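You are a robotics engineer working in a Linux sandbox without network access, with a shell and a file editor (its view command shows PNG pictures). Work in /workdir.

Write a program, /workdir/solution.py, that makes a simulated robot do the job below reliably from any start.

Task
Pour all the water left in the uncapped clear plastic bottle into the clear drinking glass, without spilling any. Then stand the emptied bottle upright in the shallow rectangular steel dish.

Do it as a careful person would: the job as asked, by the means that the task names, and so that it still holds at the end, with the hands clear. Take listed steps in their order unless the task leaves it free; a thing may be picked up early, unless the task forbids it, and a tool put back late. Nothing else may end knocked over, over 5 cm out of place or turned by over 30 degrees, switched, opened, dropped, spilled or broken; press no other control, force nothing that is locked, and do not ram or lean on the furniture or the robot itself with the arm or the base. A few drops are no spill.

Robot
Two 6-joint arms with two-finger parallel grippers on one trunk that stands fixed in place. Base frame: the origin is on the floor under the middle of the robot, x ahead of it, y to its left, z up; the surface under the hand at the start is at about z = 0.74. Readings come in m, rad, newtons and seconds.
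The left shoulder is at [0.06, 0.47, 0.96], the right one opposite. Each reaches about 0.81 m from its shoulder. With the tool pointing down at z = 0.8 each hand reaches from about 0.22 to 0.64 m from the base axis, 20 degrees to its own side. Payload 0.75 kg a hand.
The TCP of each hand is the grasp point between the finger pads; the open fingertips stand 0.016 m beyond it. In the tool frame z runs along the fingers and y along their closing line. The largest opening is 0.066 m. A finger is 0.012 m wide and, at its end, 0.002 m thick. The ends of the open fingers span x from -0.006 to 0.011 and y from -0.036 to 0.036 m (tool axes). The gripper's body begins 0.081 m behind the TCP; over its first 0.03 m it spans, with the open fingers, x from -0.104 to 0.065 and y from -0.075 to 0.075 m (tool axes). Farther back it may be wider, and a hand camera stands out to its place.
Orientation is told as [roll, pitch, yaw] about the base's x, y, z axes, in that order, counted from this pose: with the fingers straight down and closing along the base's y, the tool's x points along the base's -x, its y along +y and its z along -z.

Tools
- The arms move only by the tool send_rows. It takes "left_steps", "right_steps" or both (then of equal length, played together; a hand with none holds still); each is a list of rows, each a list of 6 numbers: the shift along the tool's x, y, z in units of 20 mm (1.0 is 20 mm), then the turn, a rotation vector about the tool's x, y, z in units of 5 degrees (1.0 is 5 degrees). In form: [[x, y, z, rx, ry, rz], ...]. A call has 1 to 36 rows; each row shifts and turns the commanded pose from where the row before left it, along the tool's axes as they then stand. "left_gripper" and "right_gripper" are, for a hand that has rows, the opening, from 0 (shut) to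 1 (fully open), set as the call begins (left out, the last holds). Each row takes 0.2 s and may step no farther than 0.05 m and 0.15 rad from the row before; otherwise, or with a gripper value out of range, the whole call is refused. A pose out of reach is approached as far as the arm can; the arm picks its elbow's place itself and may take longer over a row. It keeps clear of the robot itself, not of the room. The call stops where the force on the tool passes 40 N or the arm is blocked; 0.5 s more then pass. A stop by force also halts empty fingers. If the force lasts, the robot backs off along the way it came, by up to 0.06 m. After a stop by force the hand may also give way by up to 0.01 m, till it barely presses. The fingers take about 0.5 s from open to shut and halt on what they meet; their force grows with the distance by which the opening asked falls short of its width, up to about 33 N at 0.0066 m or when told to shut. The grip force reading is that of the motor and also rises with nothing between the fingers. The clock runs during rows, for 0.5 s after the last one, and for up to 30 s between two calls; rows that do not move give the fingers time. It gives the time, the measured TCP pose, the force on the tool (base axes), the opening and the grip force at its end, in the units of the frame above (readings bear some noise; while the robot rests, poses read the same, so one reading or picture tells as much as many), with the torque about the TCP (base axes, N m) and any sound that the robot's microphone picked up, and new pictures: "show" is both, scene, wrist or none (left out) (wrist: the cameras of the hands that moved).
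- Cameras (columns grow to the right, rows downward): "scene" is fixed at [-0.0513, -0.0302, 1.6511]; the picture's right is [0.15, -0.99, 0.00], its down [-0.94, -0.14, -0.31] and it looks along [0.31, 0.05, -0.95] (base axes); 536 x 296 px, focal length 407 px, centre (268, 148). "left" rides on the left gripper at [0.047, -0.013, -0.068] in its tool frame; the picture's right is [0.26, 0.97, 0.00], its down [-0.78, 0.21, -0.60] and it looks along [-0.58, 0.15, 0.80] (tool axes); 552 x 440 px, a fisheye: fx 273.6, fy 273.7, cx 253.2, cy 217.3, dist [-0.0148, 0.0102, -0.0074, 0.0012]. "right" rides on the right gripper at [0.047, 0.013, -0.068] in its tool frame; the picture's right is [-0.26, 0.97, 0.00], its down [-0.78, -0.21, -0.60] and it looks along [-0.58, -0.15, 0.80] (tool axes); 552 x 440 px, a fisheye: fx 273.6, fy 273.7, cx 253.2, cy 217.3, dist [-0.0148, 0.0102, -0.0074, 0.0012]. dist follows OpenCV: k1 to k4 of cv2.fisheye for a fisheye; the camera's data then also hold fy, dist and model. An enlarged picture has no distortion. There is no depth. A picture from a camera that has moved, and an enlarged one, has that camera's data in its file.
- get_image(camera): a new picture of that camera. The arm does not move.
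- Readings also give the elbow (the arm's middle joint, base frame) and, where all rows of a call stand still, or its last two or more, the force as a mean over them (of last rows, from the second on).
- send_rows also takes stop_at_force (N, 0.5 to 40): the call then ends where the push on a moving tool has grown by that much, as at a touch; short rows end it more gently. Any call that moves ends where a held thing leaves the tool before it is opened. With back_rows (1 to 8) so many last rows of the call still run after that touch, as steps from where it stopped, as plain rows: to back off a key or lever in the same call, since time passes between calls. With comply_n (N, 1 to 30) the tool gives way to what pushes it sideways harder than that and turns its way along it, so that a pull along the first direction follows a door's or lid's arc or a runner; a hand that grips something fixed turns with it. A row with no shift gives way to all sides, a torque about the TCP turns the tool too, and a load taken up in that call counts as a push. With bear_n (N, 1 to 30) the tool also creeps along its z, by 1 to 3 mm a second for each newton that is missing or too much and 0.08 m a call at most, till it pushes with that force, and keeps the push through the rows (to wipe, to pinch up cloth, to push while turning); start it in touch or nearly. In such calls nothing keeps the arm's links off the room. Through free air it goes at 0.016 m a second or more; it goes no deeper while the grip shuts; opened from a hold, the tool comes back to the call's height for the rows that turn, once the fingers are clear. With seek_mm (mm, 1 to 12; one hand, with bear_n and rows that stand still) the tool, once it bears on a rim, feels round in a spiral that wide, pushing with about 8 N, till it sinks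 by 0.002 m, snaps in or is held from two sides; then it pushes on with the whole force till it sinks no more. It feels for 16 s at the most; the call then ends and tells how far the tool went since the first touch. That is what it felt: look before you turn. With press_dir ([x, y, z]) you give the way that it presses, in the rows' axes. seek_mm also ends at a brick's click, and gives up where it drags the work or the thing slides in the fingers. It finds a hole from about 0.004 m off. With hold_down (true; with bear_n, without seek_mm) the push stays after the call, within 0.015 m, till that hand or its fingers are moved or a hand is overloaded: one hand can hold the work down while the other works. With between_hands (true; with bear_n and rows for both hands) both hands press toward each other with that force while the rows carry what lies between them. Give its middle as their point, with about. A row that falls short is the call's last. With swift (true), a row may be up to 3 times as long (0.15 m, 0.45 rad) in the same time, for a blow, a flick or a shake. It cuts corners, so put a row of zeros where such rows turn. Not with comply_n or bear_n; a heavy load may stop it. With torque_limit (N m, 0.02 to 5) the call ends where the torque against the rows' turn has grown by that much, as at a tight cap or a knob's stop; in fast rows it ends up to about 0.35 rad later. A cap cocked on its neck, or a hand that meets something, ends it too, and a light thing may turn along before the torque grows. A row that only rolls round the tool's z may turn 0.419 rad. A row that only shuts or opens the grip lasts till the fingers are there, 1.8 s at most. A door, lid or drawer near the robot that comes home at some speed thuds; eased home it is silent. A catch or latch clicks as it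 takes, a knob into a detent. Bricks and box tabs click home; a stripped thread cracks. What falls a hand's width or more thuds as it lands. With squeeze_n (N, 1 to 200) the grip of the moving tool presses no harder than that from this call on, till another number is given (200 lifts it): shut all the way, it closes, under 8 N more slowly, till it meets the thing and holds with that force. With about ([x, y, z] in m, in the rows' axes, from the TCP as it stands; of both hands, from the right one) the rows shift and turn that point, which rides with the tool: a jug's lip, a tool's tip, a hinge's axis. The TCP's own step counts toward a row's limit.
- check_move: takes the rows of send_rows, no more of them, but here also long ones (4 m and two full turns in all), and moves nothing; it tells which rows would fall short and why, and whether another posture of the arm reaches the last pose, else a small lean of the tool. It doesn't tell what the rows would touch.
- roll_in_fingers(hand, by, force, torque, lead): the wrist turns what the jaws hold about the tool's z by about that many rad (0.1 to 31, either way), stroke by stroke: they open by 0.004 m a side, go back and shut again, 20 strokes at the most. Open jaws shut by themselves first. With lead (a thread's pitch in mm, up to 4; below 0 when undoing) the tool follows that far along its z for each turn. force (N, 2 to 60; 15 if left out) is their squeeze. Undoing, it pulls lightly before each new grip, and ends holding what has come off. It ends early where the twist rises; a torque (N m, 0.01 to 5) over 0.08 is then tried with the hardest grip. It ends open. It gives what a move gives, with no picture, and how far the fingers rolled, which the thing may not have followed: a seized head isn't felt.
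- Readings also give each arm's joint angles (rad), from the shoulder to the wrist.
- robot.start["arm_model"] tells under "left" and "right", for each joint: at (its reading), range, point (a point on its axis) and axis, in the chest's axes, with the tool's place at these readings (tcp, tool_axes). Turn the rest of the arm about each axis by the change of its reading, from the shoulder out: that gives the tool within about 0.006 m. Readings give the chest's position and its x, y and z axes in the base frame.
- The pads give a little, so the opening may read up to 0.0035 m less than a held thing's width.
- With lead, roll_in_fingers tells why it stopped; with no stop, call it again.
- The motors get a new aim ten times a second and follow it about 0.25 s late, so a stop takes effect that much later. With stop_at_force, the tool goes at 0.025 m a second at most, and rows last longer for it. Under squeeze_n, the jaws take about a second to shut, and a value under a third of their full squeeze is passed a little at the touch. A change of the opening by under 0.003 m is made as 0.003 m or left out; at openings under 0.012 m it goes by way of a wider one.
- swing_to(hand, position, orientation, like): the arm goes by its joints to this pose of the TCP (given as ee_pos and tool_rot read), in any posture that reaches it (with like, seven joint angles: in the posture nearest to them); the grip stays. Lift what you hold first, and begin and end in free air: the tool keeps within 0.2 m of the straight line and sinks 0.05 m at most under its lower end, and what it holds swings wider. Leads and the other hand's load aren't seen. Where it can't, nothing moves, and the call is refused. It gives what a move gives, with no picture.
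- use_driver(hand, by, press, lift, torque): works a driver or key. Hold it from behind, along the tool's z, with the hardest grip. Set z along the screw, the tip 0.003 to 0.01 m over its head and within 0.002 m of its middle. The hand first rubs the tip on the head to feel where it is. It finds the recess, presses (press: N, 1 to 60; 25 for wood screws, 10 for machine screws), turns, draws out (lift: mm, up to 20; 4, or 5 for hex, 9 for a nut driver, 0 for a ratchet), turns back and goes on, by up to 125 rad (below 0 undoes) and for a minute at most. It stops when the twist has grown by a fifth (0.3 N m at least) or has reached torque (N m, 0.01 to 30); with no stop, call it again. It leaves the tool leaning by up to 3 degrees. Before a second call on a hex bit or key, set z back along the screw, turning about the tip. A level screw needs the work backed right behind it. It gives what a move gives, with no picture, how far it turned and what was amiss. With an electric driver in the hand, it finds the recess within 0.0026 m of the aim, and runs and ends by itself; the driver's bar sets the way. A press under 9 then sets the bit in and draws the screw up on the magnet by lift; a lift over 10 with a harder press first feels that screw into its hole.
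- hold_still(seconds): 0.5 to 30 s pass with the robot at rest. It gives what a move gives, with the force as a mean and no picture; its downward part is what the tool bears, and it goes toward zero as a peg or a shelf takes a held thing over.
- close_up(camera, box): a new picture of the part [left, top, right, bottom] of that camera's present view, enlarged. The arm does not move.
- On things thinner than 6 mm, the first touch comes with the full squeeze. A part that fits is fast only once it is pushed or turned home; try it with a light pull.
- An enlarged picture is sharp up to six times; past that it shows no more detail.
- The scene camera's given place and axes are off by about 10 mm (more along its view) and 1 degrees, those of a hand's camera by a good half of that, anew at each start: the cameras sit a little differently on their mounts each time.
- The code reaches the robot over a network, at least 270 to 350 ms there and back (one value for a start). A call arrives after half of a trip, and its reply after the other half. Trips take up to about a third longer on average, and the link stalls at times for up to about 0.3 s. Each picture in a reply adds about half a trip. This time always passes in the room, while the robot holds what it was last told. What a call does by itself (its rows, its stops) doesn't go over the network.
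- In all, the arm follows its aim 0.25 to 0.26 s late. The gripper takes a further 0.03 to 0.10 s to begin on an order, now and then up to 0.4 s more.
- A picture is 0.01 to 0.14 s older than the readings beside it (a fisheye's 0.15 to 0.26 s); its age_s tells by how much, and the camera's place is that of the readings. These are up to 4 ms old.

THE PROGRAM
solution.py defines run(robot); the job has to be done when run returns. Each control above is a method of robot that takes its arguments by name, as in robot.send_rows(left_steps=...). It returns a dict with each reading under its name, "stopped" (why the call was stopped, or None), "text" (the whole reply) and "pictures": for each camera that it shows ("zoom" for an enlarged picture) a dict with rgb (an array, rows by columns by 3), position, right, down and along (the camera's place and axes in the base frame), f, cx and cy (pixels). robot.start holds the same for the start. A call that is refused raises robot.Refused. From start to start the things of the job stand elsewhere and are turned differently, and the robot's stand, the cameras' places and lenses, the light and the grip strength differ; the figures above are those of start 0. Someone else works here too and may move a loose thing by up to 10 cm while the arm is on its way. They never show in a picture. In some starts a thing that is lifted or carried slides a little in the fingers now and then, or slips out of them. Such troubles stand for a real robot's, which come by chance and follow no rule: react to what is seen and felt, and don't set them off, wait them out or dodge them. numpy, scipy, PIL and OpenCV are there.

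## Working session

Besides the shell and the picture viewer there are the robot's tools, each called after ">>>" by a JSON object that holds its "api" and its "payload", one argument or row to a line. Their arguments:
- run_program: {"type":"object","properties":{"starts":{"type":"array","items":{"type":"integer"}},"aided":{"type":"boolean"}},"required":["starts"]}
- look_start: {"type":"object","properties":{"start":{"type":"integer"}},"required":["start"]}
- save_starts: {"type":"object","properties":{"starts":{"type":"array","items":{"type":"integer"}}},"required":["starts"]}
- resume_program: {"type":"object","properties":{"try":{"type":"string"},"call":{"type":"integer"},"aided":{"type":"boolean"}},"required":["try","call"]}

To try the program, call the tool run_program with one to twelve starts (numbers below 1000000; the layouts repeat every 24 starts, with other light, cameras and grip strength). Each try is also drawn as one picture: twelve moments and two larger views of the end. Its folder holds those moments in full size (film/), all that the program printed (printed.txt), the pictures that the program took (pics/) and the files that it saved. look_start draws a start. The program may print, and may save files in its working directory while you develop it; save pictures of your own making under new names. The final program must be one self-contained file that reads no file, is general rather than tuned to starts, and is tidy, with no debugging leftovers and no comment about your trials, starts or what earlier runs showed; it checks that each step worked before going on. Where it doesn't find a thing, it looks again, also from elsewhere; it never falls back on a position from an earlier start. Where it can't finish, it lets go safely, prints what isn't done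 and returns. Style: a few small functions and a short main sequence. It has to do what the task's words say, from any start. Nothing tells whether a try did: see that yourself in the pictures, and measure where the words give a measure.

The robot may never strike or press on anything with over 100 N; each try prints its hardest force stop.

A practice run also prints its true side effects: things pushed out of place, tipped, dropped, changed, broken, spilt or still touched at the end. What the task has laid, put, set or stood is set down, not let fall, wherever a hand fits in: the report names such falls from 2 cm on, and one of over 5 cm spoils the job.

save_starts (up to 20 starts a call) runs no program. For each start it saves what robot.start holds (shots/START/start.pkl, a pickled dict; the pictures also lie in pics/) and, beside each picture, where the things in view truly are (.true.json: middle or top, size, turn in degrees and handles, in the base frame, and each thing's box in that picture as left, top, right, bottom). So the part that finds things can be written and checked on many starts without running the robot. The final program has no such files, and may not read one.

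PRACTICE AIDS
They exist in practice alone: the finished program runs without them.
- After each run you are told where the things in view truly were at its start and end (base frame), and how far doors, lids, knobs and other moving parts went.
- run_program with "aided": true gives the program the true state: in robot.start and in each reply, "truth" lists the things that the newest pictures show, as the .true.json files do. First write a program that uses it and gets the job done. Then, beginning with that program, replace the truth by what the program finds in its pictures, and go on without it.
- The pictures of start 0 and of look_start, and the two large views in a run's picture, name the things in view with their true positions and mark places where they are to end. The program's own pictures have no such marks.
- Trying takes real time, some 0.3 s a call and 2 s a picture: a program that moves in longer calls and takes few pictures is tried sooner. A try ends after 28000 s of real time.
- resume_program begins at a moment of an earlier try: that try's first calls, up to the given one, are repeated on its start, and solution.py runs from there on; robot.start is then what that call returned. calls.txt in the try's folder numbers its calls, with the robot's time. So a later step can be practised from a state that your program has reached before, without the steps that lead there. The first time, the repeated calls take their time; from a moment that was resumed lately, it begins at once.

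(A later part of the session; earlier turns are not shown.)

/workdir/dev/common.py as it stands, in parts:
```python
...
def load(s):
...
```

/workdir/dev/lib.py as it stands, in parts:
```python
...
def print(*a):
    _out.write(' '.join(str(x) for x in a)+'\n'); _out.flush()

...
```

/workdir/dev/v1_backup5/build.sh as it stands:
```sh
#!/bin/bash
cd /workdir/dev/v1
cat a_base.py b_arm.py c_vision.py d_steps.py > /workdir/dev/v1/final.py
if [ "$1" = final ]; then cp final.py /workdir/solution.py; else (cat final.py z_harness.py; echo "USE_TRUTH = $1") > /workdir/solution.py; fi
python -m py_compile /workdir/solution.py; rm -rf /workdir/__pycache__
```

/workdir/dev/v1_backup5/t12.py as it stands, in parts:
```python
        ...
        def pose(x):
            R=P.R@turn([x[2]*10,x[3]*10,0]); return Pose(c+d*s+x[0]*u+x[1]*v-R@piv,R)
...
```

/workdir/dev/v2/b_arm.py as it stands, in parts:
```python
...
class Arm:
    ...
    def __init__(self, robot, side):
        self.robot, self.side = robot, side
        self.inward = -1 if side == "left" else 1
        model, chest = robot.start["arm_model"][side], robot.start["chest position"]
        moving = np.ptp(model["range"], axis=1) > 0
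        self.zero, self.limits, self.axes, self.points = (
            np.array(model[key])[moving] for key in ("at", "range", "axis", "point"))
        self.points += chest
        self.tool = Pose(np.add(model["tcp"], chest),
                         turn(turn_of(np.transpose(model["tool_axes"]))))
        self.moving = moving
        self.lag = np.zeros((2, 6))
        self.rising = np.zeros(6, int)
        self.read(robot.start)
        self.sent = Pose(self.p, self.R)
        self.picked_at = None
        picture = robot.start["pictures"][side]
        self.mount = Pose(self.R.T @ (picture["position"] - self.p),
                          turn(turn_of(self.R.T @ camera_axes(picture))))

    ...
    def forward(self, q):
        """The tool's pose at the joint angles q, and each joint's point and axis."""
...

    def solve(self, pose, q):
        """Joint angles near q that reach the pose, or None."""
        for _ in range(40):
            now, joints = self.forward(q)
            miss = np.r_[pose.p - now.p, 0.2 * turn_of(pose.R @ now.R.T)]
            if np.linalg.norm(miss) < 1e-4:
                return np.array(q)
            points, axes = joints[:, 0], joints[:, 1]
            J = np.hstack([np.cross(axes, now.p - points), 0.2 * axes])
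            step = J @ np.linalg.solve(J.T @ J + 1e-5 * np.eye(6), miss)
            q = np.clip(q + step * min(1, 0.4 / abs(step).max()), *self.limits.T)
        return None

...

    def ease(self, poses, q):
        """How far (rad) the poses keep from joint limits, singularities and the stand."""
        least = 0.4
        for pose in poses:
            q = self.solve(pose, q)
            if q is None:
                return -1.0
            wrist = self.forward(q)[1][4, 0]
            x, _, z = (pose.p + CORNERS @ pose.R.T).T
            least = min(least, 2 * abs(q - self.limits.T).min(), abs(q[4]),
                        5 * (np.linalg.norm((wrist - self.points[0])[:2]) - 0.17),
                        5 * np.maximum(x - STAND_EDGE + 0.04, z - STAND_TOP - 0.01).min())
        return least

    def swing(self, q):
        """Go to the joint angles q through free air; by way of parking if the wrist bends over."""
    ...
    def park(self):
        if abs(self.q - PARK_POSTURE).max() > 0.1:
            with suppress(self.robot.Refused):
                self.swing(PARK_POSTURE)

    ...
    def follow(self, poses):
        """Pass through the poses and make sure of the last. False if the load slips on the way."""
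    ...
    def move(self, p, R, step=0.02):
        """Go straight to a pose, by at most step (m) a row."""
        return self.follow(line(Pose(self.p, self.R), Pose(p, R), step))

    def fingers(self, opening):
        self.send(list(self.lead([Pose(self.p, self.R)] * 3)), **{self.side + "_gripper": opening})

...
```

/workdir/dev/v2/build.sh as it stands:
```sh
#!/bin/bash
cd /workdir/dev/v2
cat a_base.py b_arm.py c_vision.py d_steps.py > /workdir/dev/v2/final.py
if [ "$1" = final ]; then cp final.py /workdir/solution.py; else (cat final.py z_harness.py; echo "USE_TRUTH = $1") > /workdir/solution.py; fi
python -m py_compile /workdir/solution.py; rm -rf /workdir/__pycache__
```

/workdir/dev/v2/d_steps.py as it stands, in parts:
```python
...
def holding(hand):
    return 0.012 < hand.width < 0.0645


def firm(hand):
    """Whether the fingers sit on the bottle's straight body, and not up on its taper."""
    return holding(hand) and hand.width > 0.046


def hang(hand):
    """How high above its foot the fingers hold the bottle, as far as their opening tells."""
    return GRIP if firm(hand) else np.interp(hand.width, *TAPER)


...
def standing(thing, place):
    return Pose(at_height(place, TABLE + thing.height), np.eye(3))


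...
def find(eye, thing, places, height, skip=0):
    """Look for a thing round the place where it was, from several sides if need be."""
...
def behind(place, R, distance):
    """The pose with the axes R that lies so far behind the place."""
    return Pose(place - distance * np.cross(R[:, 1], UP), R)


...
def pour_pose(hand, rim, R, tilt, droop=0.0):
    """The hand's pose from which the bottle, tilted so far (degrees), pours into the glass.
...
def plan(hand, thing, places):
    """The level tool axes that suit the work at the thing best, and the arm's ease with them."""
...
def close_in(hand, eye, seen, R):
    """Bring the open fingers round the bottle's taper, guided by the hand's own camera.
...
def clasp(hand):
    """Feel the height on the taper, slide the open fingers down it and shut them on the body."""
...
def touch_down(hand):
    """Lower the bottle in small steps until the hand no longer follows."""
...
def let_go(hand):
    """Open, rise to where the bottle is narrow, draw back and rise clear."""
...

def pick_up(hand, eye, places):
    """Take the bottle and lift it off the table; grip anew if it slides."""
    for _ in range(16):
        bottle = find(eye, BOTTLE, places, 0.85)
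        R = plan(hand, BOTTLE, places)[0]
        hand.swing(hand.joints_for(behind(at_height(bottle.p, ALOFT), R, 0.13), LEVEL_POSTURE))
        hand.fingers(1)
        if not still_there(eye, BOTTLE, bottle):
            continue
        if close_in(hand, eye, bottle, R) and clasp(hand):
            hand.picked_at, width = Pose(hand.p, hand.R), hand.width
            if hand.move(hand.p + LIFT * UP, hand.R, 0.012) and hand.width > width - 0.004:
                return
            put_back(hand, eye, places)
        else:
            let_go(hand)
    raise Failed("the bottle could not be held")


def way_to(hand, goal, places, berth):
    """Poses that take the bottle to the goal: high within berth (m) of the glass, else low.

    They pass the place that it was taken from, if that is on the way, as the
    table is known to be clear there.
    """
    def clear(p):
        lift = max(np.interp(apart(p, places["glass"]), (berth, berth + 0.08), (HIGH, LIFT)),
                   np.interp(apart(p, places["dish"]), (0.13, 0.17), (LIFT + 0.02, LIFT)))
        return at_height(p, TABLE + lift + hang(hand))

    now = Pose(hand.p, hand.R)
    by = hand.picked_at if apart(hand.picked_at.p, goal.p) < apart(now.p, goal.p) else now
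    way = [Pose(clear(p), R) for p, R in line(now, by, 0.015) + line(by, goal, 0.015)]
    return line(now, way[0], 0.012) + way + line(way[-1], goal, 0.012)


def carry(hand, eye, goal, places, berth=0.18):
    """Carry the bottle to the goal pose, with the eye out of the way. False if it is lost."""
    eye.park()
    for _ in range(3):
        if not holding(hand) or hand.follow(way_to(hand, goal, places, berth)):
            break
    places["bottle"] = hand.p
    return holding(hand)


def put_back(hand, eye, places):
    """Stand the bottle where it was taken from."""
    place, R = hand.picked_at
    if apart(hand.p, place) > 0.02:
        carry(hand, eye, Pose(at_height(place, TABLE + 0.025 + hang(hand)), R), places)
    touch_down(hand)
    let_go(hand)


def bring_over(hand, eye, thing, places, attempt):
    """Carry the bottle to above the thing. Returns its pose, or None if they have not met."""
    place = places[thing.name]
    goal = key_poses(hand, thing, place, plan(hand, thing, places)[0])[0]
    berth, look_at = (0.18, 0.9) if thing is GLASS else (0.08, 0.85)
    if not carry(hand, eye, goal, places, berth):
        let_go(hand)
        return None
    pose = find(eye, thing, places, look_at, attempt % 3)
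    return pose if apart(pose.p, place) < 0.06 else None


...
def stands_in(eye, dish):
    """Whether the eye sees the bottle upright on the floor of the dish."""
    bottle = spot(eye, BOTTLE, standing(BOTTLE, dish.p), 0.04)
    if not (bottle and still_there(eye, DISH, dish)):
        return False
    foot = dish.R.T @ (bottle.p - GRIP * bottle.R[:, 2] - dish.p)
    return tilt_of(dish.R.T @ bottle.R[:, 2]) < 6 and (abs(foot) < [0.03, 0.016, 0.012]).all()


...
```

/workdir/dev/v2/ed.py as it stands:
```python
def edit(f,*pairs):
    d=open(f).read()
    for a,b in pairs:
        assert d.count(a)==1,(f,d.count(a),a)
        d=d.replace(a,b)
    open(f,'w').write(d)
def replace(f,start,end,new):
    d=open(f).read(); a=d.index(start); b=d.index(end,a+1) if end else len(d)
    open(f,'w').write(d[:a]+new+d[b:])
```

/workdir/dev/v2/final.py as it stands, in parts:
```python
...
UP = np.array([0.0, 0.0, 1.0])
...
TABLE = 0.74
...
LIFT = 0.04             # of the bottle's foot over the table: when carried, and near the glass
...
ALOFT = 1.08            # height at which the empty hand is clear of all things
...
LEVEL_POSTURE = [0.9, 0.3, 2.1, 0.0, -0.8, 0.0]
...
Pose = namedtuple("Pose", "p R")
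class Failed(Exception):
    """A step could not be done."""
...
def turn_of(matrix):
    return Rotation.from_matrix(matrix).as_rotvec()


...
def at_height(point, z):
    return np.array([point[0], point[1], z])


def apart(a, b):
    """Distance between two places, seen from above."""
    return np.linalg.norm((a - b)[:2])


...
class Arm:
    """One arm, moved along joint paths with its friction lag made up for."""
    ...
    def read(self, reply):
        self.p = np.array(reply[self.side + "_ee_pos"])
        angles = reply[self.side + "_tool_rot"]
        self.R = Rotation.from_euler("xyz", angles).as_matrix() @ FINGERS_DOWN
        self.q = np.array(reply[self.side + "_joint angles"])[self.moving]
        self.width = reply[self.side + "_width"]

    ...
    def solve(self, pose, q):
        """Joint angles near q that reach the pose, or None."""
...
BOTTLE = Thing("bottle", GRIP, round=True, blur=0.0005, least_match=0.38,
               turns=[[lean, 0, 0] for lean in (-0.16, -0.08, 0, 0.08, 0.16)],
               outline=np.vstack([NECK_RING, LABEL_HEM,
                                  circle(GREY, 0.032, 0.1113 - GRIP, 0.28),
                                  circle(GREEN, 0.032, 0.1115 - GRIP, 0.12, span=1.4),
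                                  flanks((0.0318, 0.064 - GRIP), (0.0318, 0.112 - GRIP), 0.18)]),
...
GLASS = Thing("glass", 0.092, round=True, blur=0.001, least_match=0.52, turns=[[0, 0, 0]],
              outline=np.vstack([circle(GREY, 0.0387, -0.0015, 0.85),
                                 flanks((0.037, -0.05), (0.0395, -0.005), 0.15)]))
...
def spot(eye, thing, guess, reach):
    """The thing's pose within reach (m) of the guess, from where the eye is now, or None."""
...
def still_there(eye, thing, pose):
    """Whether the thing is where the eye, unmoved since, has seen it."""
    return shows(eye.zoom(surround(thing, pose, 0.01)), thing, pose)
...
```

```bash
cd /workdir/dev/v2; cat > t4.py <<'E'
from vis import *
exec(open('d_steps.py').read())
class Rb:
    class Refused(Exception): pass
d,th=load(0); r=Rb(); r.start=d; h=Arm(r,'left')
print(h.limits, h.points, h.axes)
for place in ([.276,.354,.8],[.247,.224,.8],[.22,.37,.8]):
    pl=dict(glass=np.array(place)); R,e=plan(h,GLASS,pl); print(place,e,np.degrees(np.arctan2(R[1,2],R[0,2])))
    q=LEVEL_POSTURE
    for t in (0,30,50,70,90,110,120,134,145):
        P=pour_pose(h,standing(GLASS,place).p,R,t); q2=h.solve(P,q); print(t,P.p,q2); q=q if q2 is None else q2
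E
python t4.py
```

```text
[[-3.054  3.054]
 [-1.815  1.222]
 [ 0.035  3.107]
 [-3.054  3.054]
 [-1.833  2.199]
 [-3.054  3.054]] [[0.06  0.47  0.912]
 [0.06  0.47  0.96 ]
 [0.115 0.377 1.246]
 [0.214 0.207 1.279]
 [0.264 0.121 1.296]
 [0.263 0.123 1.191]] [[ 0.     0.    -1.   ]
 [ 0.863  0.505  0.   ]
 [ 0.863  0.505  0.   ]
 [-0.498  0.851 -0.165]
 [ 0.863  0.505  0.   ]
 [ 0.006 -0.011  1.   ]]
[0.276, 0.354, 0.8] 0.04339290452509026 -108.25802961470689
0 [0.31  0.355 1.045] [-0.202 -0.019  2.104 -2.146 -1.811  0.89 ]
30 [0.357 0.356 1.041] [-0.199 -0.035  2.053 -2.121 -1.602  0.487]
50 [0.381 0.357 1.003] [-0.204  0.     2.151 -2.038 -1.396  0.054]
70 [0.394 0.358 0.951] [-0.214  0.094  2.293 -1.843 -1.226 -0.524]
90 [0.396 0.358 0.892] [-0.231  0.298  2.417 -1.557 -1.204 -1.243]
110 [0.386 0.357 0.921] [-0.254  0.248  2.516 -1.424 -1.313 -1.646]
120 [0.377 0.357 0.936] [-0.268  0.226  2.565 -1.38  -1.388 -1.837]
134 [0.36  0.357 0.955] [-0.289  0.214  2.631 -1.348 -1.511 -2.111]
145 [0.344 0.356 0.967] [-0.307  0.224  2.676 -1.35  -1.616 -2.334]
[0.247, 0.224, 0.8] 0.22260280576400893 -122.7704791090867
0 [0.28  0.216 1.045] [ 0.29   0.043  2.028 -2.012 -1.636  1.005]
30 [0.326 0.206 1.041] [ 0.289  0.028  1.976 -2.027 -1.422  0.601]
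50 [0.349 0.201 1.003] [ 0.291  0.06   2.074 -1.933 -1.217  0.154]
70 [0.362 0.198 0.951] [ 0.295  0.146  2.217 -1.684 -1.057 -0.461]
90 [0.364 0.197 0.892] [ 0.301  0.333  2.343 -1.316 -1.08  -1.218]
110 [0.354 0.2   0.921] [ 0.309  0.28   2.445 -1.139 -1.188 -1.644]
120 [0.345 0.202 0.936] [ 0.314  0.257  2.497 -1.073 -1.265 -1.843]
134 [0.329 0.205 0.955] [ 0.321  0.242  2.565 -1.008 -1.394 -2.119]
145 [0.314 0.209 0.967] [ 0.328  0.248  2.613 -0.982 -1.511 -2.336]
[0.22, 0.37, 0.8] -0.33540061219272366 -92.0311268871208
0 [0.252 0.38  1.045] [-0.457 -0.321  2.416 -2.131 -1.786  0.895]
30 [0.297 0.395 1.041] [-0.454 -0.34   2.361 -2.108 -1.579  0.498]
50 [0.32  0.402 1.003] [-0.46  -0.297  2.465 -2.022 -1.368  0.048]
70 [0.332 0.406 0.951] [-0.473 -0.168  2.619 -1.802 -1.195 -0.585]
90 [0.334 0.407 0.892] [-0.495  0.152  2.749 -1.467 -1.209 -1.443]
110 [0.325 0.404 0.921] [-0.529  0.107  2.843 -1.37  -1.343 -1.835]
120 [0.316 0.401 0.936] [-0.551  0.09   2.89  -1.35  -1.427 -2.025]
134 [0.3   0.396 0.955] [-0.59   0.101  2.952 -1.359 -1.559 -2.313]
145 [0.285 0.391 0.967] [-0.627  0.147  2.995 -1.404 -1.668 -2.571]
```

```bash
cd /workdir/dev/v2; cp -r . ../v2_bak; cat > e1.py <<'E'
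from ed import *
replace('b_arm.py','    def solve(self','    def ease(self','''    def solve(self, pose, q, slack=1e-4):
        """Joint angles near q that miss the pose by less than slack (m), or None."""
        for _ in range(40):
            now, joints = self.forward(q)
            miss = np.r_[pose.p - now.p, 0.1 * turn_of(pose.R @ now.R.T)]
            if np.linalg.norm(miss) < 1e-4:
                break
            points, axes = joints[:, 0], joints[:, 1]
            J = np.hstack([np.cross(axes, now.p - points), 0.1 * axes])
            for _ in range(2):      # once more, without the joints that are at their stops
                step = J @ np.linalg.solve(J.T @ J + 1e-5 * np.eye(6), miss)
                J[np.clip(q + step, *self.limits.T) == q] = 0
            q = np.clip(q + step * min(1, 0.4 / abs(step).max()), *self.limits.T)
        return np.array(q) if np.linalg.norm(miss) < slack else None

    def joints_for(self, pose, q):
        """Joint angles for the pose; at the edge of its reach, the tool may lean a little."""
        q = self.solve(pose, q, slack=0.03)
        if q is None:
            raise Failed(f"the {self.side} arm can't reach a place that it needs")
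        return q

''')
edit('b_arm.py',('''        self.points += chest
''','''        self.points += chest
        self.limits += [0.02, -0.02]
'''),('least = min(least, 2 * abs(q - self.limits.T).min(), abs(q[4]),','least = min(least, 2 * abs(q - self.limits.T).min() + 0.04, abs(q[4]),'))
replace('d_steps.py','def pick_up(','def way_to(','''def lift(hand, eye, seen):
    """Lift the bottle off the table. False if it stays behind."""
    hand.picked_at = Pose(hand.p, hand.R)
    if not (hand.move(hand.p + LIFT * UP, hand.R, 0.012) and firm(hand)):
        return False
    bottle = spot(eye, BOTTLE, Pose(seen.p + LIFT * UP, seen.R), 0.03)
    return bottle is None or bottle.p[2] - seen.p[2] > LIFT / 2


def pick_up(hand, eye, places):
    """Take the bottle and lift it; grip anew if it slides."""
    for attempt in range(12):
        bottle = find(eye, BOTTLE, places, 0.85, attempt // 2 % 3)
        R = plan(hand, BOTTLE, places)[0]
        hand.swing(hand.joints_for(behind(at_height(bottle.p, ALOFT), R, 0.13), LEVEL_POSTURE))
        hand.fingers(1)
        if not still_there(eye, BOTTLE, bottle):
            continue
        if not (close_in(hand, eye, bottle, R) and clasp(hand)):
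            let_go(hand)
        elif not lift(hand, eye, bottle):
            put_back(hand, eye, places)
        else:
            return
    raise Failed("the bottle could not be held")


''')
replace('d_steps.py','def carry(','def bring_over(','''def carry(hand, eye, goal, places, berth=0.18):
    """Carry the bottle to the goal pose, with the eye out of the way. False if it slips."""
    eye.park()
    arrived = hand.follow(way_to(hand, goal, places, berth))
    places["bottle"] = hand.p
    return arrived and holding(hand)


def put_back(hand, eye, places):
    """Stand the bottle where it was taken from, and take the hand away."""
    place, R = hand.picked_at
    for _ in range(3):
        if holding(hand) and apart(hand.p, place) > 0.02:
            carry(hand, eye, Pose(at_height(place, TABLE + 0.025 + hang(hand)), R), places)
    touch_down(hand)
    let_go(hand)


''')
edit('d_steps.py',('''    if not carry(hand, eye, goal, places, berth):
        let_go(hand)
''','''    if not carry(hand, eye, goal, places, berth):
        put_back(hand, eye, places)
'''),('[0.03, 0.016, 0.012]','[0.03, 0.018, 0.018]'))
E
python e1.py; python map.py; python plan7.py 20 20 | head -24
```

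```text
             0.20          0.24          0.28          0.32          0.36          0.40          0.44          0.48          0.52
0.44 l-1.00@-102/2 l-0.35@ -69/6 l-0.10@ -78/3 l 0.08@ -87/4 l 0.19@ -76/0 l 0.36@ -75/0 l 0.40@ -75/0 l 0.40@ -74/0 l 0.40@ -74/0
0.38 l-1.00@-103/1 l-0.16@ -97/4 l-0.05@ -92/2 l 0.11@ -99/3 l 0.24@ -87/0 l 0.40@ -85/0 l 0.40@ -83/0 l 0.40@ -82/0 l 0.40@ -81/0
0.32 l-0.15@-117/8 l-0.06@-110/2 l 0.09@-114/7 l 0.19@-100/0 l 0.33@ -97/0 l 0.40@ -94/0 l 0.40@ -92/0 l 0.40@ -90/0 l 0.40@ -88/0
0.26 l 0.06@-136/7 l 0.11@-129/3 l 0.20@-114/0 l 0.33@-109/0 l 0.40@-105/0 l 0.40@-102/0 l 0.40@ -99/0 l 0.40@ -97/0 l 0.40@ -95/0
0.20 l 0.20@-133/0 l 0.29@-126/0 l 0.39@-121/0 l 0.40@-116/0 l 0.40@-102/0 l 0.40@ -98/0 l 0.40@ -95/0 l 0.40@-103/0 l 0.40@-100/0
0.14 l 0.22@-127/0 l 0.37@-131/0 l 0.40@-116/0 l 0.40@-102/0 l 0.40@ -98/0 l 0.40@ -94/0 l 0.40@-101/0 l 0.40@ -98/0 l 0.40@ -96/1
0.08 l 0.25@-150/0 l 0.39@-135/0 l 0.40@-101/0 l 0.40@ -96/0 l 0.40@-102/0 l 0.40@ -99/0 l 0.40@ -96/0 l 0.40@ -93/0 l 0.40@ -90/0
0.02 l 0.22@-123/0 l 0.40@-138/0 l 0.40@-104/0 l 0.40@-100/0 l 0.40@ -96/0 l 0.40@-103/0 l 0.40@-100/0 l 0.26@ -87/0 l 0.19@ -84/0
0.6248643398284912
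 0 l  0.29@-116  0.40@ -96  0.35@-111 room 0.037 | r  0.36@ 122  0.24@  82  0.40@ 122 room 0.057 | 
 1 l  0.40@-109  0.31@ -92  0.17@ -65 room 0.119 | r  0.40@ 108 -1.00@ 100  0.40@  61 room 0.247 | 
 2 l  0.40@-100  0.36@ -93  0.40@-108 room 0.151 | r  0.40@  95 -1.00@  99  0.40@ 110 room 0.292 | 
 3 l  0.37@ -76  0.31@-103  0.40@ -97 room 0.046 | r  0.36@  79 -1.00@ 100  0.40@  98 room 0.178 | 
 4 l  0.40@-107  0.40@-113 -1.00@ -57 room 0.135 | r  0.40@ 111 -1.00@  99  0.40@  59 room 0.278 | 
 5 l  0.40@ -85  0.40@ -86  0.40@ -98 room 0.140 | r  0.40@  82 -1.00@  97  0.40@  98 room 0.309 | 
 6 l  0.29@-116  0.40@-134 -1.00@ -74 room 0.037 | r  0.40@ 100  0.36@ 121  0.25@  99 room 0.151 | 
 7 l  0.29@ -85  0.40@ -97  0.23@ -66 room 0.037 | r  0.40@  85 -1.00@  97  0.40@  63 room 0.135 | 
 8 l  0.40@-120  0.40@-102  0.18@ -69 room 0.123 | r  0.37@ 115 -1.00@  94  0.40@  62 room 0.235 | 
 9 l  0.29@-105  0.40@ -97  0.30@ -90 room 0.037 | r  0.40@ 116  0.24@  79  0.40@ 104 room 0.092 | 
10 l  0.40@ -63  0.36@-105  0.23@ -76 room 0.122 | r  0.31@  70 -1.00@  99  0.40@  87 room 0.236 | 
11 l  0.28@ -76  0.40@-102  0.29@ -78 room 0.035 | r  0.40@  81 -1.00@ 101  0.40@  64 room 0.151 | 
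12 l  0.40@ -77  0.04@-108 -1.00@ -70 room 0.123 | r  0.40@  79 -1.00@  95  0.40@  96 room 0.266 | 
13 l  0.40@ -71  0.10@-120 -1.00@ -67 room 0.132 | r  0.40@  76 -1.00@  95  0.40@  77 room 0.266 | 
14 l  0.29@ -90  0.30@-129  0.40@ -85 room 0.037 | r  0.40@  94  0.22@  96  0.40@  79 room 0.159 | 
15 l  0.40@ -78  0.40@-108  0.22@ -78 room 0.052 | r  0.40@  76  0.18@  88  0.40@  88 room 0.188 | 
16 l  0.40@ -85  0.40@ -87  0.22@ -79 room 0.138 | r  0.40@  82 -1.00@  97  0.40@  99 room 0.306 | 
17 l  0.40@-116  0.28@-102 -1.00@ -71 room 0.122 | r  0.40@ 119 -1.00@ 100  0.40@  94 room 0.252 | 
18 l  0.39@-129  0.19@-102  0.04@ -71 room 0.132 | r  0.40@ 130 -1.00@ 102  0.40@  97 room 0.263 | 
19 l  0.25@-102  0.40@ -94 -1.00@ -63 room 0.031 | r  0.40@  71  0.17@  82  0.40@  71 room 0.151 | 
20 l  0.26@-117  0.22@-123 -1.00@ -66 room 0.034 | r  0.40@  98 -1.00@  95  0.40@  81 room 0.148 | 
21 l  0.40@-129  0.33@-103 -1.00@ -68 room 0.135 | r  0.40@ 129 -1.00@ 100  0.40@  90 room 0.257 | 
22 l  0.40@ -77  0.40@-122  0.32@ -90 room 0.067 | r  0.40@  74  0.25@  90  0.40@ 104 room 0.201 | 
23 l  0.30@ -76  0.40@-100  0.40@ -75 room 0.038 | r  0.40@  76 -1.00@  94  0.40@  69 room 0.177 | 
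```

```bash
cd /workdir/dev/v2; cat > map2.py <<'E'
from vis import *
exec(open('d_steps.py').read())
class Rb:
    class Refused(Exception): pass
d,th=load(0); r=Rb(); r.start=d; arms=[Arm(r,'left'),Arm(r,'right')]
rng=np.random.default_rng(0)
def worst(h,place,R,ts):
    rim=standing(GLASS,place).p+np.clip(rng.normal(0,.02,3),-.045,.045); droop=rng.uniform(-5,10); q=h.solve(pour_pose(h,standing(GLASS,place).p,R,0),LEVEL_POSTURE,1); w=[0,0]
    for t in (0,12,25,37,50,60,70,80,90,105,120,134):
        P=pour_pose(h,rim,R,t,droop); q=h.solve(P,q,1); N=h.forward(q)[0]
        if t>=ts: w=np.maximum(w,[np.linalg.norm(N.p-P.p)*1000,np.degrees(np.linalg.norm(turn_of(N.R@P.R.T)))])
    return w
xs=np.arange(.18,.35,.04); print('   ',*[f'{x:22.2f}' for x in xs])
for y in np.arange(.46,.2,-.06):
    o=f'{y:.2f}'
    for x in xs:
        pl=dict(glass=np.array([x,y,.8])); h=arms[0]; R,e=plan(h,GLASS,pl)
        W=np.max([worst(h,pl['glass'],R,0) for _ in range(20)],axis=0);W2=np.max([worst(h,pl['glass'],R,80) for _ in range(20)],axis=0)
        o+=f' {e:5.2f}@{np.degrees(np.arctan2(R[1,2],R[0,2])):4.0f} {W[0]:2.0f}/{W[1]:2.0f} {W2[0]:2.0f}/{W2[1]:2.0f}'
    print(o)
E
python map2.py; ./build.sh False
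```

```text
                      0.18                   0.22                   0.26                   0.30                   0.34
0.46 -1.00@ -95 44/24  0/ 0 -1.00@ -94 21/17  0/ 0 -0.16@ -73  9/ 8  0/ 0 -0.04@ -72  0/ 0  0/ 0  0.12@ -82  2/ 3  0/ 0
0.40 -1.00@-100 24/14  0/ 0 -1.00@ -94 13/10  0/ 0 -0.13@ -89  5/ 5  0/ 0  0.05@ -96  4/ 5  0/ 0  0.13@ -94  2/ 2  0/ 0
0.34 -1.00@ -97 15/ 8  6/ 6 -0.14@-109 12/ 8  0/ 0 -0.05@-103  1/ 1  0/ 0  0.10@-108  3/ 5  0/ 0  0.22@ -95  0/ 0  0/ 0
0.28 -0.09@-128  1/ 1  0/ 0  0.05@-130  4/ 5  0/ 0  0.11@-124  1/ 1  0/ 0  0.21@-108  0/ 0  0/ 0  0.35@-104  0/ 0  0/ 0
0.22  0.11@-144  1/ 1  0/ 0  0.17@-127  0/ 0  0/ 0  0.27@-121  0/ 0  0/ 0  0.38@-116  0/ 0  0/ 0  0.40@-112  0/ 0  0/ 0
```

>>> {"api": "run_program", "payload": {
  "starts": [1052,1001,1068,1069,1074],
  "aided": true
}}

```text
start 1052: the program ran to its end; ended at 278 s after 157 calls; force stops 0; side effects: none; picture: runs/028_start1052/film.png
truly, at the start (base frame, m): water bottle middle [0.291, 0.116, 0.846], turned -154.0 degrees; tumbler middle [0.247, 0.224, 0.786], turned 100.0 degrees; steel parts dish top [0.365, -0.207, 0.742], turned -180.0 degrees; steel parts dish middle [0.365, -0.207, 0.75], turned -180.0 degrees; cell checker middle [0.53, -0.11, 0.749], turned -90.0 degrees; elevator stick middle [0.582, 0.053, 0.81], turned to 0.0 degrees (shut 0.0, open 26.0); aileron gimbal middle [0.582, 0.053, 0.777], turned to 0.0 degrees (shut 0.0, open 26.0); radio transmitter middle [0.584, 0.1, 0.768], turned -90.0 degrees; kitchen scale tare button middle [0.479, 0.285, 0.759], slid to -0.0 (shut 0.0, open 0.002); checker lead middle [0.599, -0.15, 0.743]; rudder gimbal middle [0.582, 0.147, 0.777], turned to 0.0 degrees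 (shut 0.0, open 26.0); checker plug middle [0.629, -0.206, 0.745], turned 175.0 degrees; three-cell battery pack middle [0.528, -0.345, 0.754], turned -76.0 degrees
truly, at the end (base frame, m): water bottle middle [0.365, -0.213, 0.849], turned -168.0 degrees; tumbler middle [0.242, 0.226, 0.786], turned 100.0 degrees; steel parts dish top [0.365, -0.207, 0.742], turned -180.0 degrees; steel parts dish middle [0.365, -0.207, 0.75], turned -180.0 degrees; three-cell battery pack middle [0.528, -0.345, 0.754], turned -76.0 degrees; transmitter power switch middle [0.542, 0.105, 0.79], slid to 0.0 (shut 0.0, open 0.01); elevator stick middle [0.582, 0.053, 0.81], turned to 0.0 degrees (shut 0.0, open 26.0); cell checker middle [0.53, -0.11, 0.749], turned -90.0 degrees; throttle stick middle [0.568, 0.147, 0.806], turned to -26.0 degrees (shut -26.0, open 26.0); four-cell battery pack middle [0.6, -0.33, 0.754], turned -99.0 degrees; aileron gimbal middle [0.582, 0.053, 0.777], turned to 0.0 degrees (shut 0.0, open 26.0); radio transmitter middle [0.584, 0.1, 0.768], turned -90.0 degrees; checker lead middle [0.599, -0.15, 0.743]; motor hold switch middle [0.628, 0.034, 0.804], turned to 18.0 degrees (shut -18.0, open 18.0); rudder gimbal middle [0.582, 0.147, 0.777], turned to 0.0 degrees (shut 0.0, open 26.0); checker plug middle [0.629, -0.206, 0.745], turned 175.0 degrees
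truly, parts that move: elevator stick turns from 0 (shut) to 26 (open) degrees: 0 at the start, 0 to 0 on the way, 0 at the end; aileron gimbal turns from 0 (shut) to 26 (open) degrees: 0 at the start, 0 to 0 on the way, 0 at the end; kitchen scale tare button slides from 0 (shut) to 2 (open) mm: -0 at the start, -0 to -0 on the way, -0 at the end; rudder gimbal turns from 0 (shut) to 26 (open) degrees: 0 at the start, 0 to 0 on the way, 0 at the end; steel box latch turns from 0 (shut) to 110 (open) degrees: -0 at the start, -0 to -0 on the way, -0 at the end; throttle stick turns from -26 (shut) to 26 (open) degrees: -26 at the start, -26 to -26 on the way, -26 at the end; transmitter power switch slides from 0 (shut) to 10 (open) mm: 0 at the start, 0 to 0 on the way, 0 at the end; left case latch turns from 0 (shut) to 146 (open) degrees: 146 at the start, 146 to 146 on the way, 146 at the end

start 1001: the program ran to its end; ended at 275 s after 157 calls; force stops 0; side effects: none; picture: runs/028_start1001/film.png
truly, at the start (base frame, m): water bottle middle [0.256, 0.033, 0.846], turned -161.0 degrees; tumbler middle [0.333, 0.296, 0.786], turned 27.0 degrees; steel parts dish top [0.305, -0.235, 0.742], turned -104.0 degrees; steel parts dish middle [0.305, -0.235, 0.75], turned -104.0 degrees; checker step key middle [0.512, -0.138, 0.759], slid to -0.0 (shut 0.0, open 0.002); cell checker middle [0.53, -0.11, 0.749], turned -90.0 degrees; kitchen scale tare button middle [0.479, 0.285, 0.759], slid to -0.0 (shut 0.0, open 0.002); elevator stick middle [0.582, 0.053, 0.81], turned to 0.0 degrees (shut 0.0, open 26.0); radio transmitter middle [0.584, 0.1, 0.768], turned -90.0 degrees; rudder gimbal middle [0.582, 0.147, 0.777], turned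 to 0.0 degrees (shut 0.0, open 26.0); aileron gimbal middle [0.582, 0.053, 0.777], turned to 0.0 degrees (shut 0.0, open 26.0); checker lead middle [0.599, -0.15, 0.743]; three-cell battery pack middle [0.528, -0.346, 0.754], turned -76.0 degrees; checker plug middle [0.629, -0.206, 0.745], turned 175.0 degrees; lid middle [0.35, 0.45, 0.746], turned -90.0 degrees; kitchen scale middle [0.565, 0.34, 0.749], turned -90.0 degrees
truly, at the end (base frame, m): water bottle middle [0.308, -0.236, 0.849], turned 170.0 degrees; tumbler middle [0.333, 0.296, 0.786], turned 27.0 degrees; steel parts dish top [0.306, -0.235, 0.742], turned -104.0 degrees; steel parts dish middle [0.306, -0.235, 0.75], turned -104.0 degrees; checker step key middle [0.512, -0.138, 0.759], slid to -0.0 (shut 0.0, open 0.002); three-cell battery pack middle [0.528, -0.346, 0.754], turned -76.0 degrees; elevator stick middle [0.582, 0.053, 0.81], turned to 0.0 degrees (shut 0.0, open 26.0); transmitter power switch middle [0.542, 0.105, 0.79], slid to 0.0 (shut 0.0, open 0.01); cell checker middle [0.53, -0.11, 0.749], turned -90.0 degrees; throttle stick middle [0.568, 0.147, 0.806], turned to -26.0 degrees (shut -26.0, open 26.0)
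truly, parts that move: checker step key slides from 0 (shut) to 2 (open) mm: -0 at the start, -0 to -0 on the way, -0 at the end; kitchen scale tare button slides from 0 (shut) to 2 (open) mm: -0 at the start, -0 to -0 on the way, -0 at the end; elevator stick turns from 0 (shut) to 26 (open) degrees: 0 at the start, 0 to 0 on the way, 0 at the end; rudder gimbal turns from 0 (shut) to 26 (open) degrees: 0 at the start, 0 to 0 on the way, 0 at the end; aileron gimbal turns from 0 (shut) to 26 (open) degrees: 0 at the start, 0 to 0 on the way, 0 at the end; steel box latch turns from 0 (shut) to 110 (open) degrees: -0 at the start, -0 to -0 on the way, -0 at the end; throttle stick turns from -26 (shut) to 26 (open) degrees: -26 at the start, -26 to -26 on the way, -26 at the end; transmitter power switch slides from 0 (shut) to 10 (open) mm: 0 at the start, 0 to 0 on the way, 0 at the end

start 1068: the program ran to its end; ended at 276 s after 160 calls; force stops 0; side effects: none; picture: runs/028_start1068/film.png
truly, at the start (base frame, m): water bottle middle [0.402, 0.102, 0.846], turned 32.0 degrees; tumbler middle [0.276, 0.354, 0.786], turned 81.0 degrees; steel parts dish top [0.312, -0.212, 0.742], turned 64.0 degrees; steel parts dish middle [0.312, -0.212, 0.75], turned 64.0 degrees; checker step key middle [0.512, -0.138, 0.759], slid to -0.0 (shut 0.0, open 0.002); kitchen scale tare button middle [0.479, 0.285, 0.759], slid to -0.0 (shut 0.0, open 0.002); transmitter power switch middle [0.542, 0.105, 0.79], slid to 0.0 (shut 0.0, open 0.01); elevator stick middle [0.582, 0.053, 0.81], turned to 0.0 degrees (shut 0.0, open 26.0); lid middle [0.35, 0.45, 0.746], turned -90.0 degrees; cell checker middle [0.53, -0.11, 0.749], turned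 -90.0 degrees; aileron gimbal middle [0.582, 0.053, 0.777], turned to 0.0 degrees (shut 0.0, open 26.0); radio transmitter middle [0.584, 0.1, 0.768], turned -90.0 degrees; kitchen scale middle [0.565, 0.34, 0.749], turned -90.0 degrees; rudder gimbal middle [0.582, 0.147, 0.777], turned to 0.0 degrees (shut 0.0, open 26.0); cross screwdriver middle [0.575, 0.505, 0.755], turned -2.0 degrees; checker lead middle [0.599, -0.15, 0.743]
truly, at the end (base frame, m): water bottle middle [0.315, -0.216, 0.849], turned 51.0 degrees; tumbler middle [0.276, 0.354, 0.786], turned 81.0 degrees; steel parts dish top [0.313, -0.212, 0.742], turned 64.0 degrees; steel parts dish middle [0.313, -0.212, 0.75], turned 64.0 degrees; three-cell battery pack middle [0.528, -0.346, 0.754], turned -76.0 degrees; checker step key middle [0.512, -0.138, 0.759], slid to -0.0 (shut 0.0, open 0.002); transmitter power switch middle [0.542, 0.105, 0.79], slid to 0.0 (shut 0.0, open 0.01); elevator stick middle [0.582, 0.053, 0.81], turned to 0.0 degrees (shut 0.0, open 26.0); throttle stick middle [0.568, 0.147, 0.806], turned to -26.0 degrees (shut -26.0, open 26.0); cell checker middle [0.53, -0.11, 0.749], turned -90.0 degrees; four-cell battery pack middle [0.6, -0.331, 0.754], turned -99.0 degrees; aileron gimbal middle [0.582, 0.053, 0.777], turned to 0.0 degrees (shut 0.0, open 26.0); radio transmitter middle [0.584, 0.1, 0.768], turned -90.0 degrees; motor hold switch middle [0.628, 0.034, 0.804], turned to 18.0 degrees (shut -18.0, open 18.0)
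truly, parts that move: checker step key slides from 0 (shut) to 2 (open) mm: -0 at the start, -0 to -0 on the way, -0 at the end; kitchen scale tare button slides from 0 (shut) to 2 (open) mm: -0 at the start, -0 to -0 on the way, -0 at the end; transmitter power switch slides from 0 (shut) to 10 (open) mm: 0 at the start, 0 to 0 on the way, 0 at the end; elevator stick turns from 0 (shut) to 26 (open) degrees: 0 at the start, 0 to 0 on the way, 0 at the end; aileron gimbal turns from 0 (shut) to 26 (open) degrees: 0 at the start, 0 to 0 on the way, 0 at the end; rudder gimbal turns from 0 (shut) to 26 (open) degrees: 0 at the start, 0 to 0 on the way, 0 at the end; steel box latch turns from 0 (shut) to 110 (open) degrees: -0 at the start, -0 to -0 on the way, -0 at the end; throttle stick turns from -26 (shut) to 26 (open) degrees: -26 at the start, -26 to -26 on the way, -26 at the end

start 1069: the program ran to its end; ended at 284 s after 160 calls; force stops 0; side effects: none; picture: runs/028_start1069/film.png
truly, at the start (base frame, m): water bottle middle [0.405, 0.047, 0.846], turned 19.0 degrees; tumbler middle [0.265, 0.296, 0.786], turned -165.0 degrees; steel parts dish top [0.366, -0.239, 0.742], turned 12.0 degrees; steel parts dish middle [0.366, -0.239, 0.75], turned 12.0 degrees; cell checker middle [0.53, -0.11, 0.749], turned -90.0 degrees; elevator stick middle [0.582, 0.053, 0.81], turned to 0.0 degrees (shut 0.0, open 26.0); kitchen scale tare button middle [0.479, 0.285, 0.759], slid to -0.0 (shut 0.0, open 0.002); throttle stick middle [0.568, 0.147, 0.806], turned to -26.0 degrees (shut -26.0, open 26.0); checker lead middle [0.599, -0.15, 0.743]; three-cell battery pack middle [0.528, -0.345, 0.754], turned -76.0 degrees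; aileron gimbal middle [0.582, 0.053, 0.777], turned to 0.0 degrees (shut 0.0, open 26.0); rudder gimbal middle [0.582, 0.147, 0.777], turned to 0.0 degrees (shut 0.0, open 26.0); checker plug middle [0.629, -0.206, 0.745], turned 175.0 degrees; radio transmitter middle [0.584, 0.1, 0.768], turned -90.0 degrees; lid middle [0.35, 0.45, 0.746], turned -90.0 degrees; four-cell battery pack middle [0.6, -0.33, 0.754], turned -99.0 degrees
truly, at the end (base frame, m): water bottle middle [0.367, -0.242, 0.849], turned 34.0 degrees; tumbler middle [0.265, 0.296, 0.786], turned -165.0 degrees; steel parts dish top [0.366, -0.239, 0.742], turned 12.0 degrees; steel parts dish middle [0.366, -0.239, 0.75], turned 12.0 degrees; three-cell battery pack middle [0.528, -0.345, 0.754], turned -76.0 degrees; checker step key middle [0.512, -0.138, 0.759], slid to -0.0 (shut 0.0, open 0.002); elevator stick middle [0.582, 0.053, 0.81], turned to 0.0 degrees (shut 0.0, open 26.0); transmitter power switch middle [0.542, 0.105, 0.79], slid to 0.0 (shut 0.0, open 0.01); four-cell battery pack middle [0.6, -0.33, 0.754], turned -99.0 degrees; cell checker middle [0.53, -0.11, 0.749], turned -90.0 degrees; throttle stick middle [0.568, 0.147, 0.806], turned to -26.0 degrees (shut -26.0, open 26.0); aileron gimbal middle [0.582, 0.053, 0.777], turned to 0.0 degrees (shut 0.0, open 26.0); motor hold switch middle [0.628, 0.034, 0.804], turned to 18.0 degrees (shut -18.0, open 18.0); radio transmitter middle [0.584, 0.1, 0.768], turned -90.0 degrees; checker lead middle [0.599, -0.15, 0.743]; checker plug middle [0.629, -0.206, 0.745], turned 175.0 degrees
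truly, parts that move: elevator stick turns from 0 (shut) to 26 (open) degrees: 0 at the start, 0 to 0 on the way, 0 at the end; kitchen scale tare button slides from 0 (shut) to 2 (open) mm: -0 at the start, -0 to -0 on the way, -0 at the end; throttle stick turns from -26 (shut) to 26 (open) degrees: -26 at the start, -26 to -26 on the way, -26 at the end; aileron gimbal turns from 0 (shut) to 26 (open) degrees: 0 at the start, 0 to 0 on the way, 0 at the end; rudder gimbal turns from 0 (shut) to 26 (open) degrees: 0 at the start, 0 to 0 on the way, 0 at the end; transmitter power switch slides from 0 (shut) to 10 (open) mm: 0 at the start, 0 to 0 on the way, 0 at the end; steel box latch turns from 0 (shut) to 110 (open) degrees: -0 at the start, -0 to -0 on the way, -0 at the end; motor hold switch turns from -18 (shut) to 18 (open) degrees: 18 at the start, 18 to 18 on the way, 18 at the end

start 1074: the program ran to its end; ended at 285 s after 160 calls; force stops 0; side effects: none; picture: runs/028_start1074/film.png
truly, at the start (base frame, m): water bottle middle [0.236, 0.021, 0.846], turned 79.0 degrees; tumbler middle [0.317, 0.312, 0.786], turned -164.0 degrees; steel parts dish top [0.299, -0.213, 0.742], turned 46.0 degrees; steel parts dish middle [0.299, -0.213, 0.75], turned 46.0 degrees; cell checker middle [0.53, -0.11, 0.749], turned -90.0 degrees; elevator stick middle [0.582, 0.053, 0.81], turned to 0.0 degrees (shut 0.0, open 26.0); aileron gimbal middle [0.582, 0.053, 0.777], turned to 0.0 degrees (shut 0.0, open 26.0); checker lead middle [0.599, -0.15, 0.743]; radio transmitter middle [0.584, 0.1, 0.768], turned -90.0 degrees; three-cell battery pack middle [0.528, -0.346, 0.754], turned -76.0 degrees; checker plug middle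 [0.629, -0.206, 0.745], turned 175.0 degrees; rudder gimbal middle [0.582, 0.147, 0.777], turned to 0.0 degrees (shut 0.0, open 26.0); kitchen scale tare button middle [0.479, 0.285, 0.759], slid to -0.0 (shut 0.0, open 0.002)
truly, at the end (base frame, m): water bottle middle [0.303, -0.214, 0.849], turned 46.0 degrees; tumbler middle [0.317, 0.312, 0.786], turned -164.0 degrees; steel parts dish top [0.3, -0.213, 0.742], turned 46.0 degrees; steel parts dish middle [0.3, -0.213, 0.75], turned 46.0 degrees; three-cell battery pack middle [0.528, -0.346, 0.754], turned -76.0 degrees; cell checker middle [0.53, -0.11, 0.749], turned -90.0 degrees; transmitter power switch middle [0.542, 0.105, 0.79], slid to 0.0 (shut 0.0, open 0.01); elevator stick middle [0.582, 0.053, 0.81], turned to 0.0 degrees (shut 0.0, open 26.0); throttle stick middle [0.568, 0.147, 0.806], turned to -26.0 degrees (shut -26.0, open 26.0); four-cell battery pack middle [0.6, -0.331, 0.754], turned -99.0 degrees
truly, parts that move: elevator stick turns from 0 (shut) to 26 (open) degrees: 0 at the start, 0 to 0 on the way, 0 at the end; aileron gimbal turns from 0 (shut) to 26 (open) degrees: 0 at the start, 0 to 0 on the way, 0 at the end; rudder gimbal turns from 0 (shut) to 26 (open) degrees: 0 at the start, 0 to 0 on the way, 0 at the end; kitchen scale tare button slides from 0 (shut) to 2 (open) mm: -0 at the start, -0 to -0 on the way, -0 at the end; steel box latch turns from 0 (shut) to 110 (open) degrees: -0 at the start, -0 to -0 on the way, -0 at the end; throttle stick turns from -26 (shut) to 26 (open) degrees: -26 at the start, -26 to -26 on the way, -26 at the end; transmitter power switch slides from 0 (shut) to 10 (open) mm: 0 at the start, 0 to 0 on the way, 0 at the end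; motor hold switch turns from -18 (shut) to 18 (open) degrees: 18 at the start, 18 to 18 on the way, 18 at the end
```

```bash
cd /workdir/dev/v2; python rep.py 028; grep -n "pour/" /workdir/runs/028_start1052/out.txt | cut -c1-190 | sed -n 9,42p; python - <<'E'
import pickle
L=pickle.load(open('/workdir/runs/028_start1052/log.pkl','rb'))
for i,l in enumerate(L[:16]): print(i,l['where'],l['truth']['tumbler']['centre'],l['truth']['tumbler'].get('tilt'))
E
```

```text
028_start1001 end [ 2. -1. 99.] 0 min [0.45, 0.72, 0.68] n 7 6 2 
      70.3 l clasp 34; 77.1 l clasp 54; 78.9 hang 114 t0 lift; 214.8 r clasp 38; 221.3 r clasp 54; 223.1 hang 99 t1 lift; 236.5 slide 54>51 bring_over/carry; MOVED bottle [0.256, 0.033, 0.846]>[0.253, 0.036, 0.883]
028_start1052 end [ 0. -6. 99.] 0 min [0.47, 0.68, 0.68] n 6 6 2 
      66.9 l clasp 42; 74.5 l clasp 56; 76.5 hang 98 t0 lift; 216.4 r clasp 36; 223.1 r clasp 53; 239.9 hang 106 t6 carry; 254.7 hang 99 t1 lower_into; MOVED tumbler [0.247, 0.224, 0.786]>[0.242, 0.226, 0.786] at 11 pour/pick_up/lift; MOVED bottle [0.291, 0.116, 0.846]>[0.279, 0.12, 0.886]
028_start1068 end [ 2. -4. 99.] 0 min [0.43, 0.76, 0.66] n 7 6 3 
      70.9 l clasp 41; 77.7 l clasp 55; 79.5 hang 112 t0 lift; 213.6 r clasp 36; 220.3 r clasp 58; MOVED bottle [0.402, 0.102, 0.846]>[0.401, 0.102, 0.882]
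028_start1069 end [ 1. -3. 99.] 0 min [0.5, 0.69, 0.69] n 7 6 2 
      72.5 l clasp 41; 79.4 l clasp 55; 81.2 hang 100 t1 lift; 164.3 slide 54>52 tip_out/tip; 224.9 r clasp 42; 231.3 r clasp 56; 233.7 hang 114 t1 lift; MOVED bottle [0.405, 0.047, 0.846]>[0.405, 0.048, 0.887]
028_start1074 end [ 3. -1. 99.] 0 min [0.48, 0.73, 0.66] n 7 5 4 
      73.8 l clasp 39; 80.5 l clasp 55; 82.4 hang 104 t1 lift; 218.6 r clasp 44; 225.1 r clasp 57; 227.0 hang 111 t1 lift; MOVED bottle [0.236, 0.021, 0.846]>[0.236, 0.02, 0.886]
23:   spot 9 pour/pick_up/close_in left bottle [0.274 0.118 0.844] [ 0.016 -0.032  0.999] off [-0.017  0.002 -0.01 ] [0.55 0.54 0.52 0.52 0.54] 2.0s
24:  62.2 l pour/pick_up/close_in                  [0.29  0.167 0.897] w 0.066  [0.291, 0.116, 0.846] 0 0.74 
25:   still 10 pour/pick_up/close_in bottle 0.59 
26:  65.1 l pour/pick_up/close_in                  [0.271 0.108 0.896] w 0.066  [0.291, 0.116, 0.846] 0 0.74 
27:  66.9 l pour/pick_up/clasp/fingers             [0.272 0.106 0.897] w 0.0424  [0.286, 0.117, 0.847] 1 0.74 
28:  68.6 l pour/pick_up/clasp/fingers             [0.272 0.106 0.897] w 0.066  [0.288, 0.117, 0.846] 0 0.74 
29:  71.5 l pour/pick_up/clasp                     [0.275 0.106 0.851] w 0.066  [0.287, 0.119, 0.846] 0 0.74 
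30:  72.7 l pour/pick_up/clasp                     [0.27  0.109 0.839] w 0.066  [0.287, 0.119, 0.846] 0 0.74 
32:  74.5 l pour/pick_up/clasp/fingers             [0.269 0.109 0.839] w 0.0557  [0.284, 0.12, 0.847] 1 0.74 
33:  76.5 l pour/pick_up/lift                      [0.265 0.11  0.877] w 0.0556  [0.28, 0.12, 0.886] 0 0.779 
35:   spot 11 pour/pick_up/lift right bottle [0.282 0.122 0.876] [0.011 0.043 0.999] off [ 0.003  0.002 -0.019] [0.6  0.58 0.57 0.59 0.59] 1.9s
36:  81.5 r pour/bring_over/carry/park/swing       [ 0.538 -0.421  1.204] w 0.066  [0.279, 0.12, 0.886] 1 0.779 
37:  87.7 l pour/bring_over/carry                  [0.253 0.221 1.014] w 0.0556  [0.266, 0.228, 1.025] 3 0.916 
38:  90.3 r pour/bring_over/find/watch/swing       [0.304 0.014 1.181] w 0.066  [0.267, 0.228, 1.025] 3 0.917 
39:   spot 12 pour/bring_over/find right glass [0.243 0.231 0.804] [-0.013 -0.042  0.999] off [ 0.001  0.005 -0.028] [0.79 0.36 0.24 0.76 0.68] 1.0s
40:  93.7 l pour/tip_out/tip                       [0.277 0.217 1.013] w 0.0556  [0.289, 0.224, 1.023] 4 0.914 
41:  98.5 l pour/tip_out/tip                       [0.351 0.18  0.958] w 0.055  [0.365, 0.194, 0.97] 68 0.891 
42:   still 13 pour/tip_out glass 0.68 
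43:   spot 14 pour/tip_out/measure right bottle [0.361 0.199 0.954] [-0.824  0.441  0.356] off [ 0.003  0.    -0.018] [0.59 0.56 0.59 0.58 0.58] 2.0s
44: 104.4 l pour/tip_out/tip                       [0.336 0.151 0.928] w 0.0551  [0.351, 0.165, 0.941] 68 0.861 
45: 105.8 l pour/tip_out/tip                       [0.331 0.15  0.929] w 0.0551  [0.346, 0.163, 0.942] 66 0.859 
47:   still 15 pour/tip_out glass 0.67 
48:   spot 16 pour/tip_out/measure right bottle [0.341 0.167 0.93 ] [-0.818  0.423  0.39 ] off [ 0.002 -0.    -0.017] [0.6  0.61 0.59 0.58 0.59] 1.8s
49: 110.8 l pour/tip_out/tip                       [0.335 0.152 0.932] w 0.0551  [0.35, 0.166, 0.944] 66 0.862 
50: 113.4 l pour/tip_out/tip                       [0.341 0.152 0.899] w 0.055  [0.356, 0.166, 0.91] 76 0.844 
51:   still 17 pour/tip_out glass 0.67 
52:   spot 18 pour/tip_out/measure right bottle [0.35  0.169 0.894] [-0.875  0.419  0.243] off [ 0.002 -0.001 -0.018] [0.61 0.59 0.6  0.31 0.58] 1.6s
53: 118.3 l pour/tip_out/tip                       [0.34  0.157 0.905] w 0.0551  [0.355, 0.172, 0.917] 75 0.849 
54: 121.7 l pour/tip_out/tip                       [0.341 0.157 0.877] w 0.0551  [0.357, 0.173, 0.888] 87 0.84 
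55:   still 19 pour/tip_out glass 0.49 
56:   spot 20 pour/tip_out/measure right bottle [0.351 0.174 0.871] [-0.906  0.421  0.045] off [ 0.003 -0.003 -0.017] [0.47 0.44 0.34 0.29 0.47] 1.6s
57: 126.5 l pour/tip_out/tip                       [0.34  0.159 0.874] w 0.0551  [0.356, 0.175, 0.885] 87 0.837 
58: 131.9 l pour/tip_out/tip                       [0.329 0.166 0.915] w 0.0548  [0.343, 0.186, 0.923] 118 0.837 
60:   still 21 pour/tip_out glass 0.48 
0 survey [0.247, 0.224, 0.786] 0
1 survey [0.247, 0.224, 0.786] 0
2 survey [0.247, 0.224, 0.786] 0
3 survey [0.247, 0.224, 0.786] 0
4 survey [0.247, 0.224, 0.786] 0
5 survey [0.247, 0.224, 0.786] 0
6 pour/pick_up/find [0.247, 0.224, 0.786] 0
7 pour/pick_up [0.247, 0.224, 0.786] 0
8 pour/pick_up/close_in [0.247, 0.224, 0.786] 0
9 pour/pick_up/close_in [0.247, 0.224, 0.786] 0
10 pour/pick_up/close_in [0.247, 0.224, 0.786] 0
11 pour/pick_up/lift [0.242, 0.226, 0.786] 0
12 pour/bring_over/find [0.242, 0.226, 0.786] 0
13 pour/tip_out [0.242, 0.226, 0.786] 0
14 pour/tip_out/measure [0.242, 0.226, 0.786] 0
15 pour/tip_out [0.242, 0.226, 0.786] 0
```

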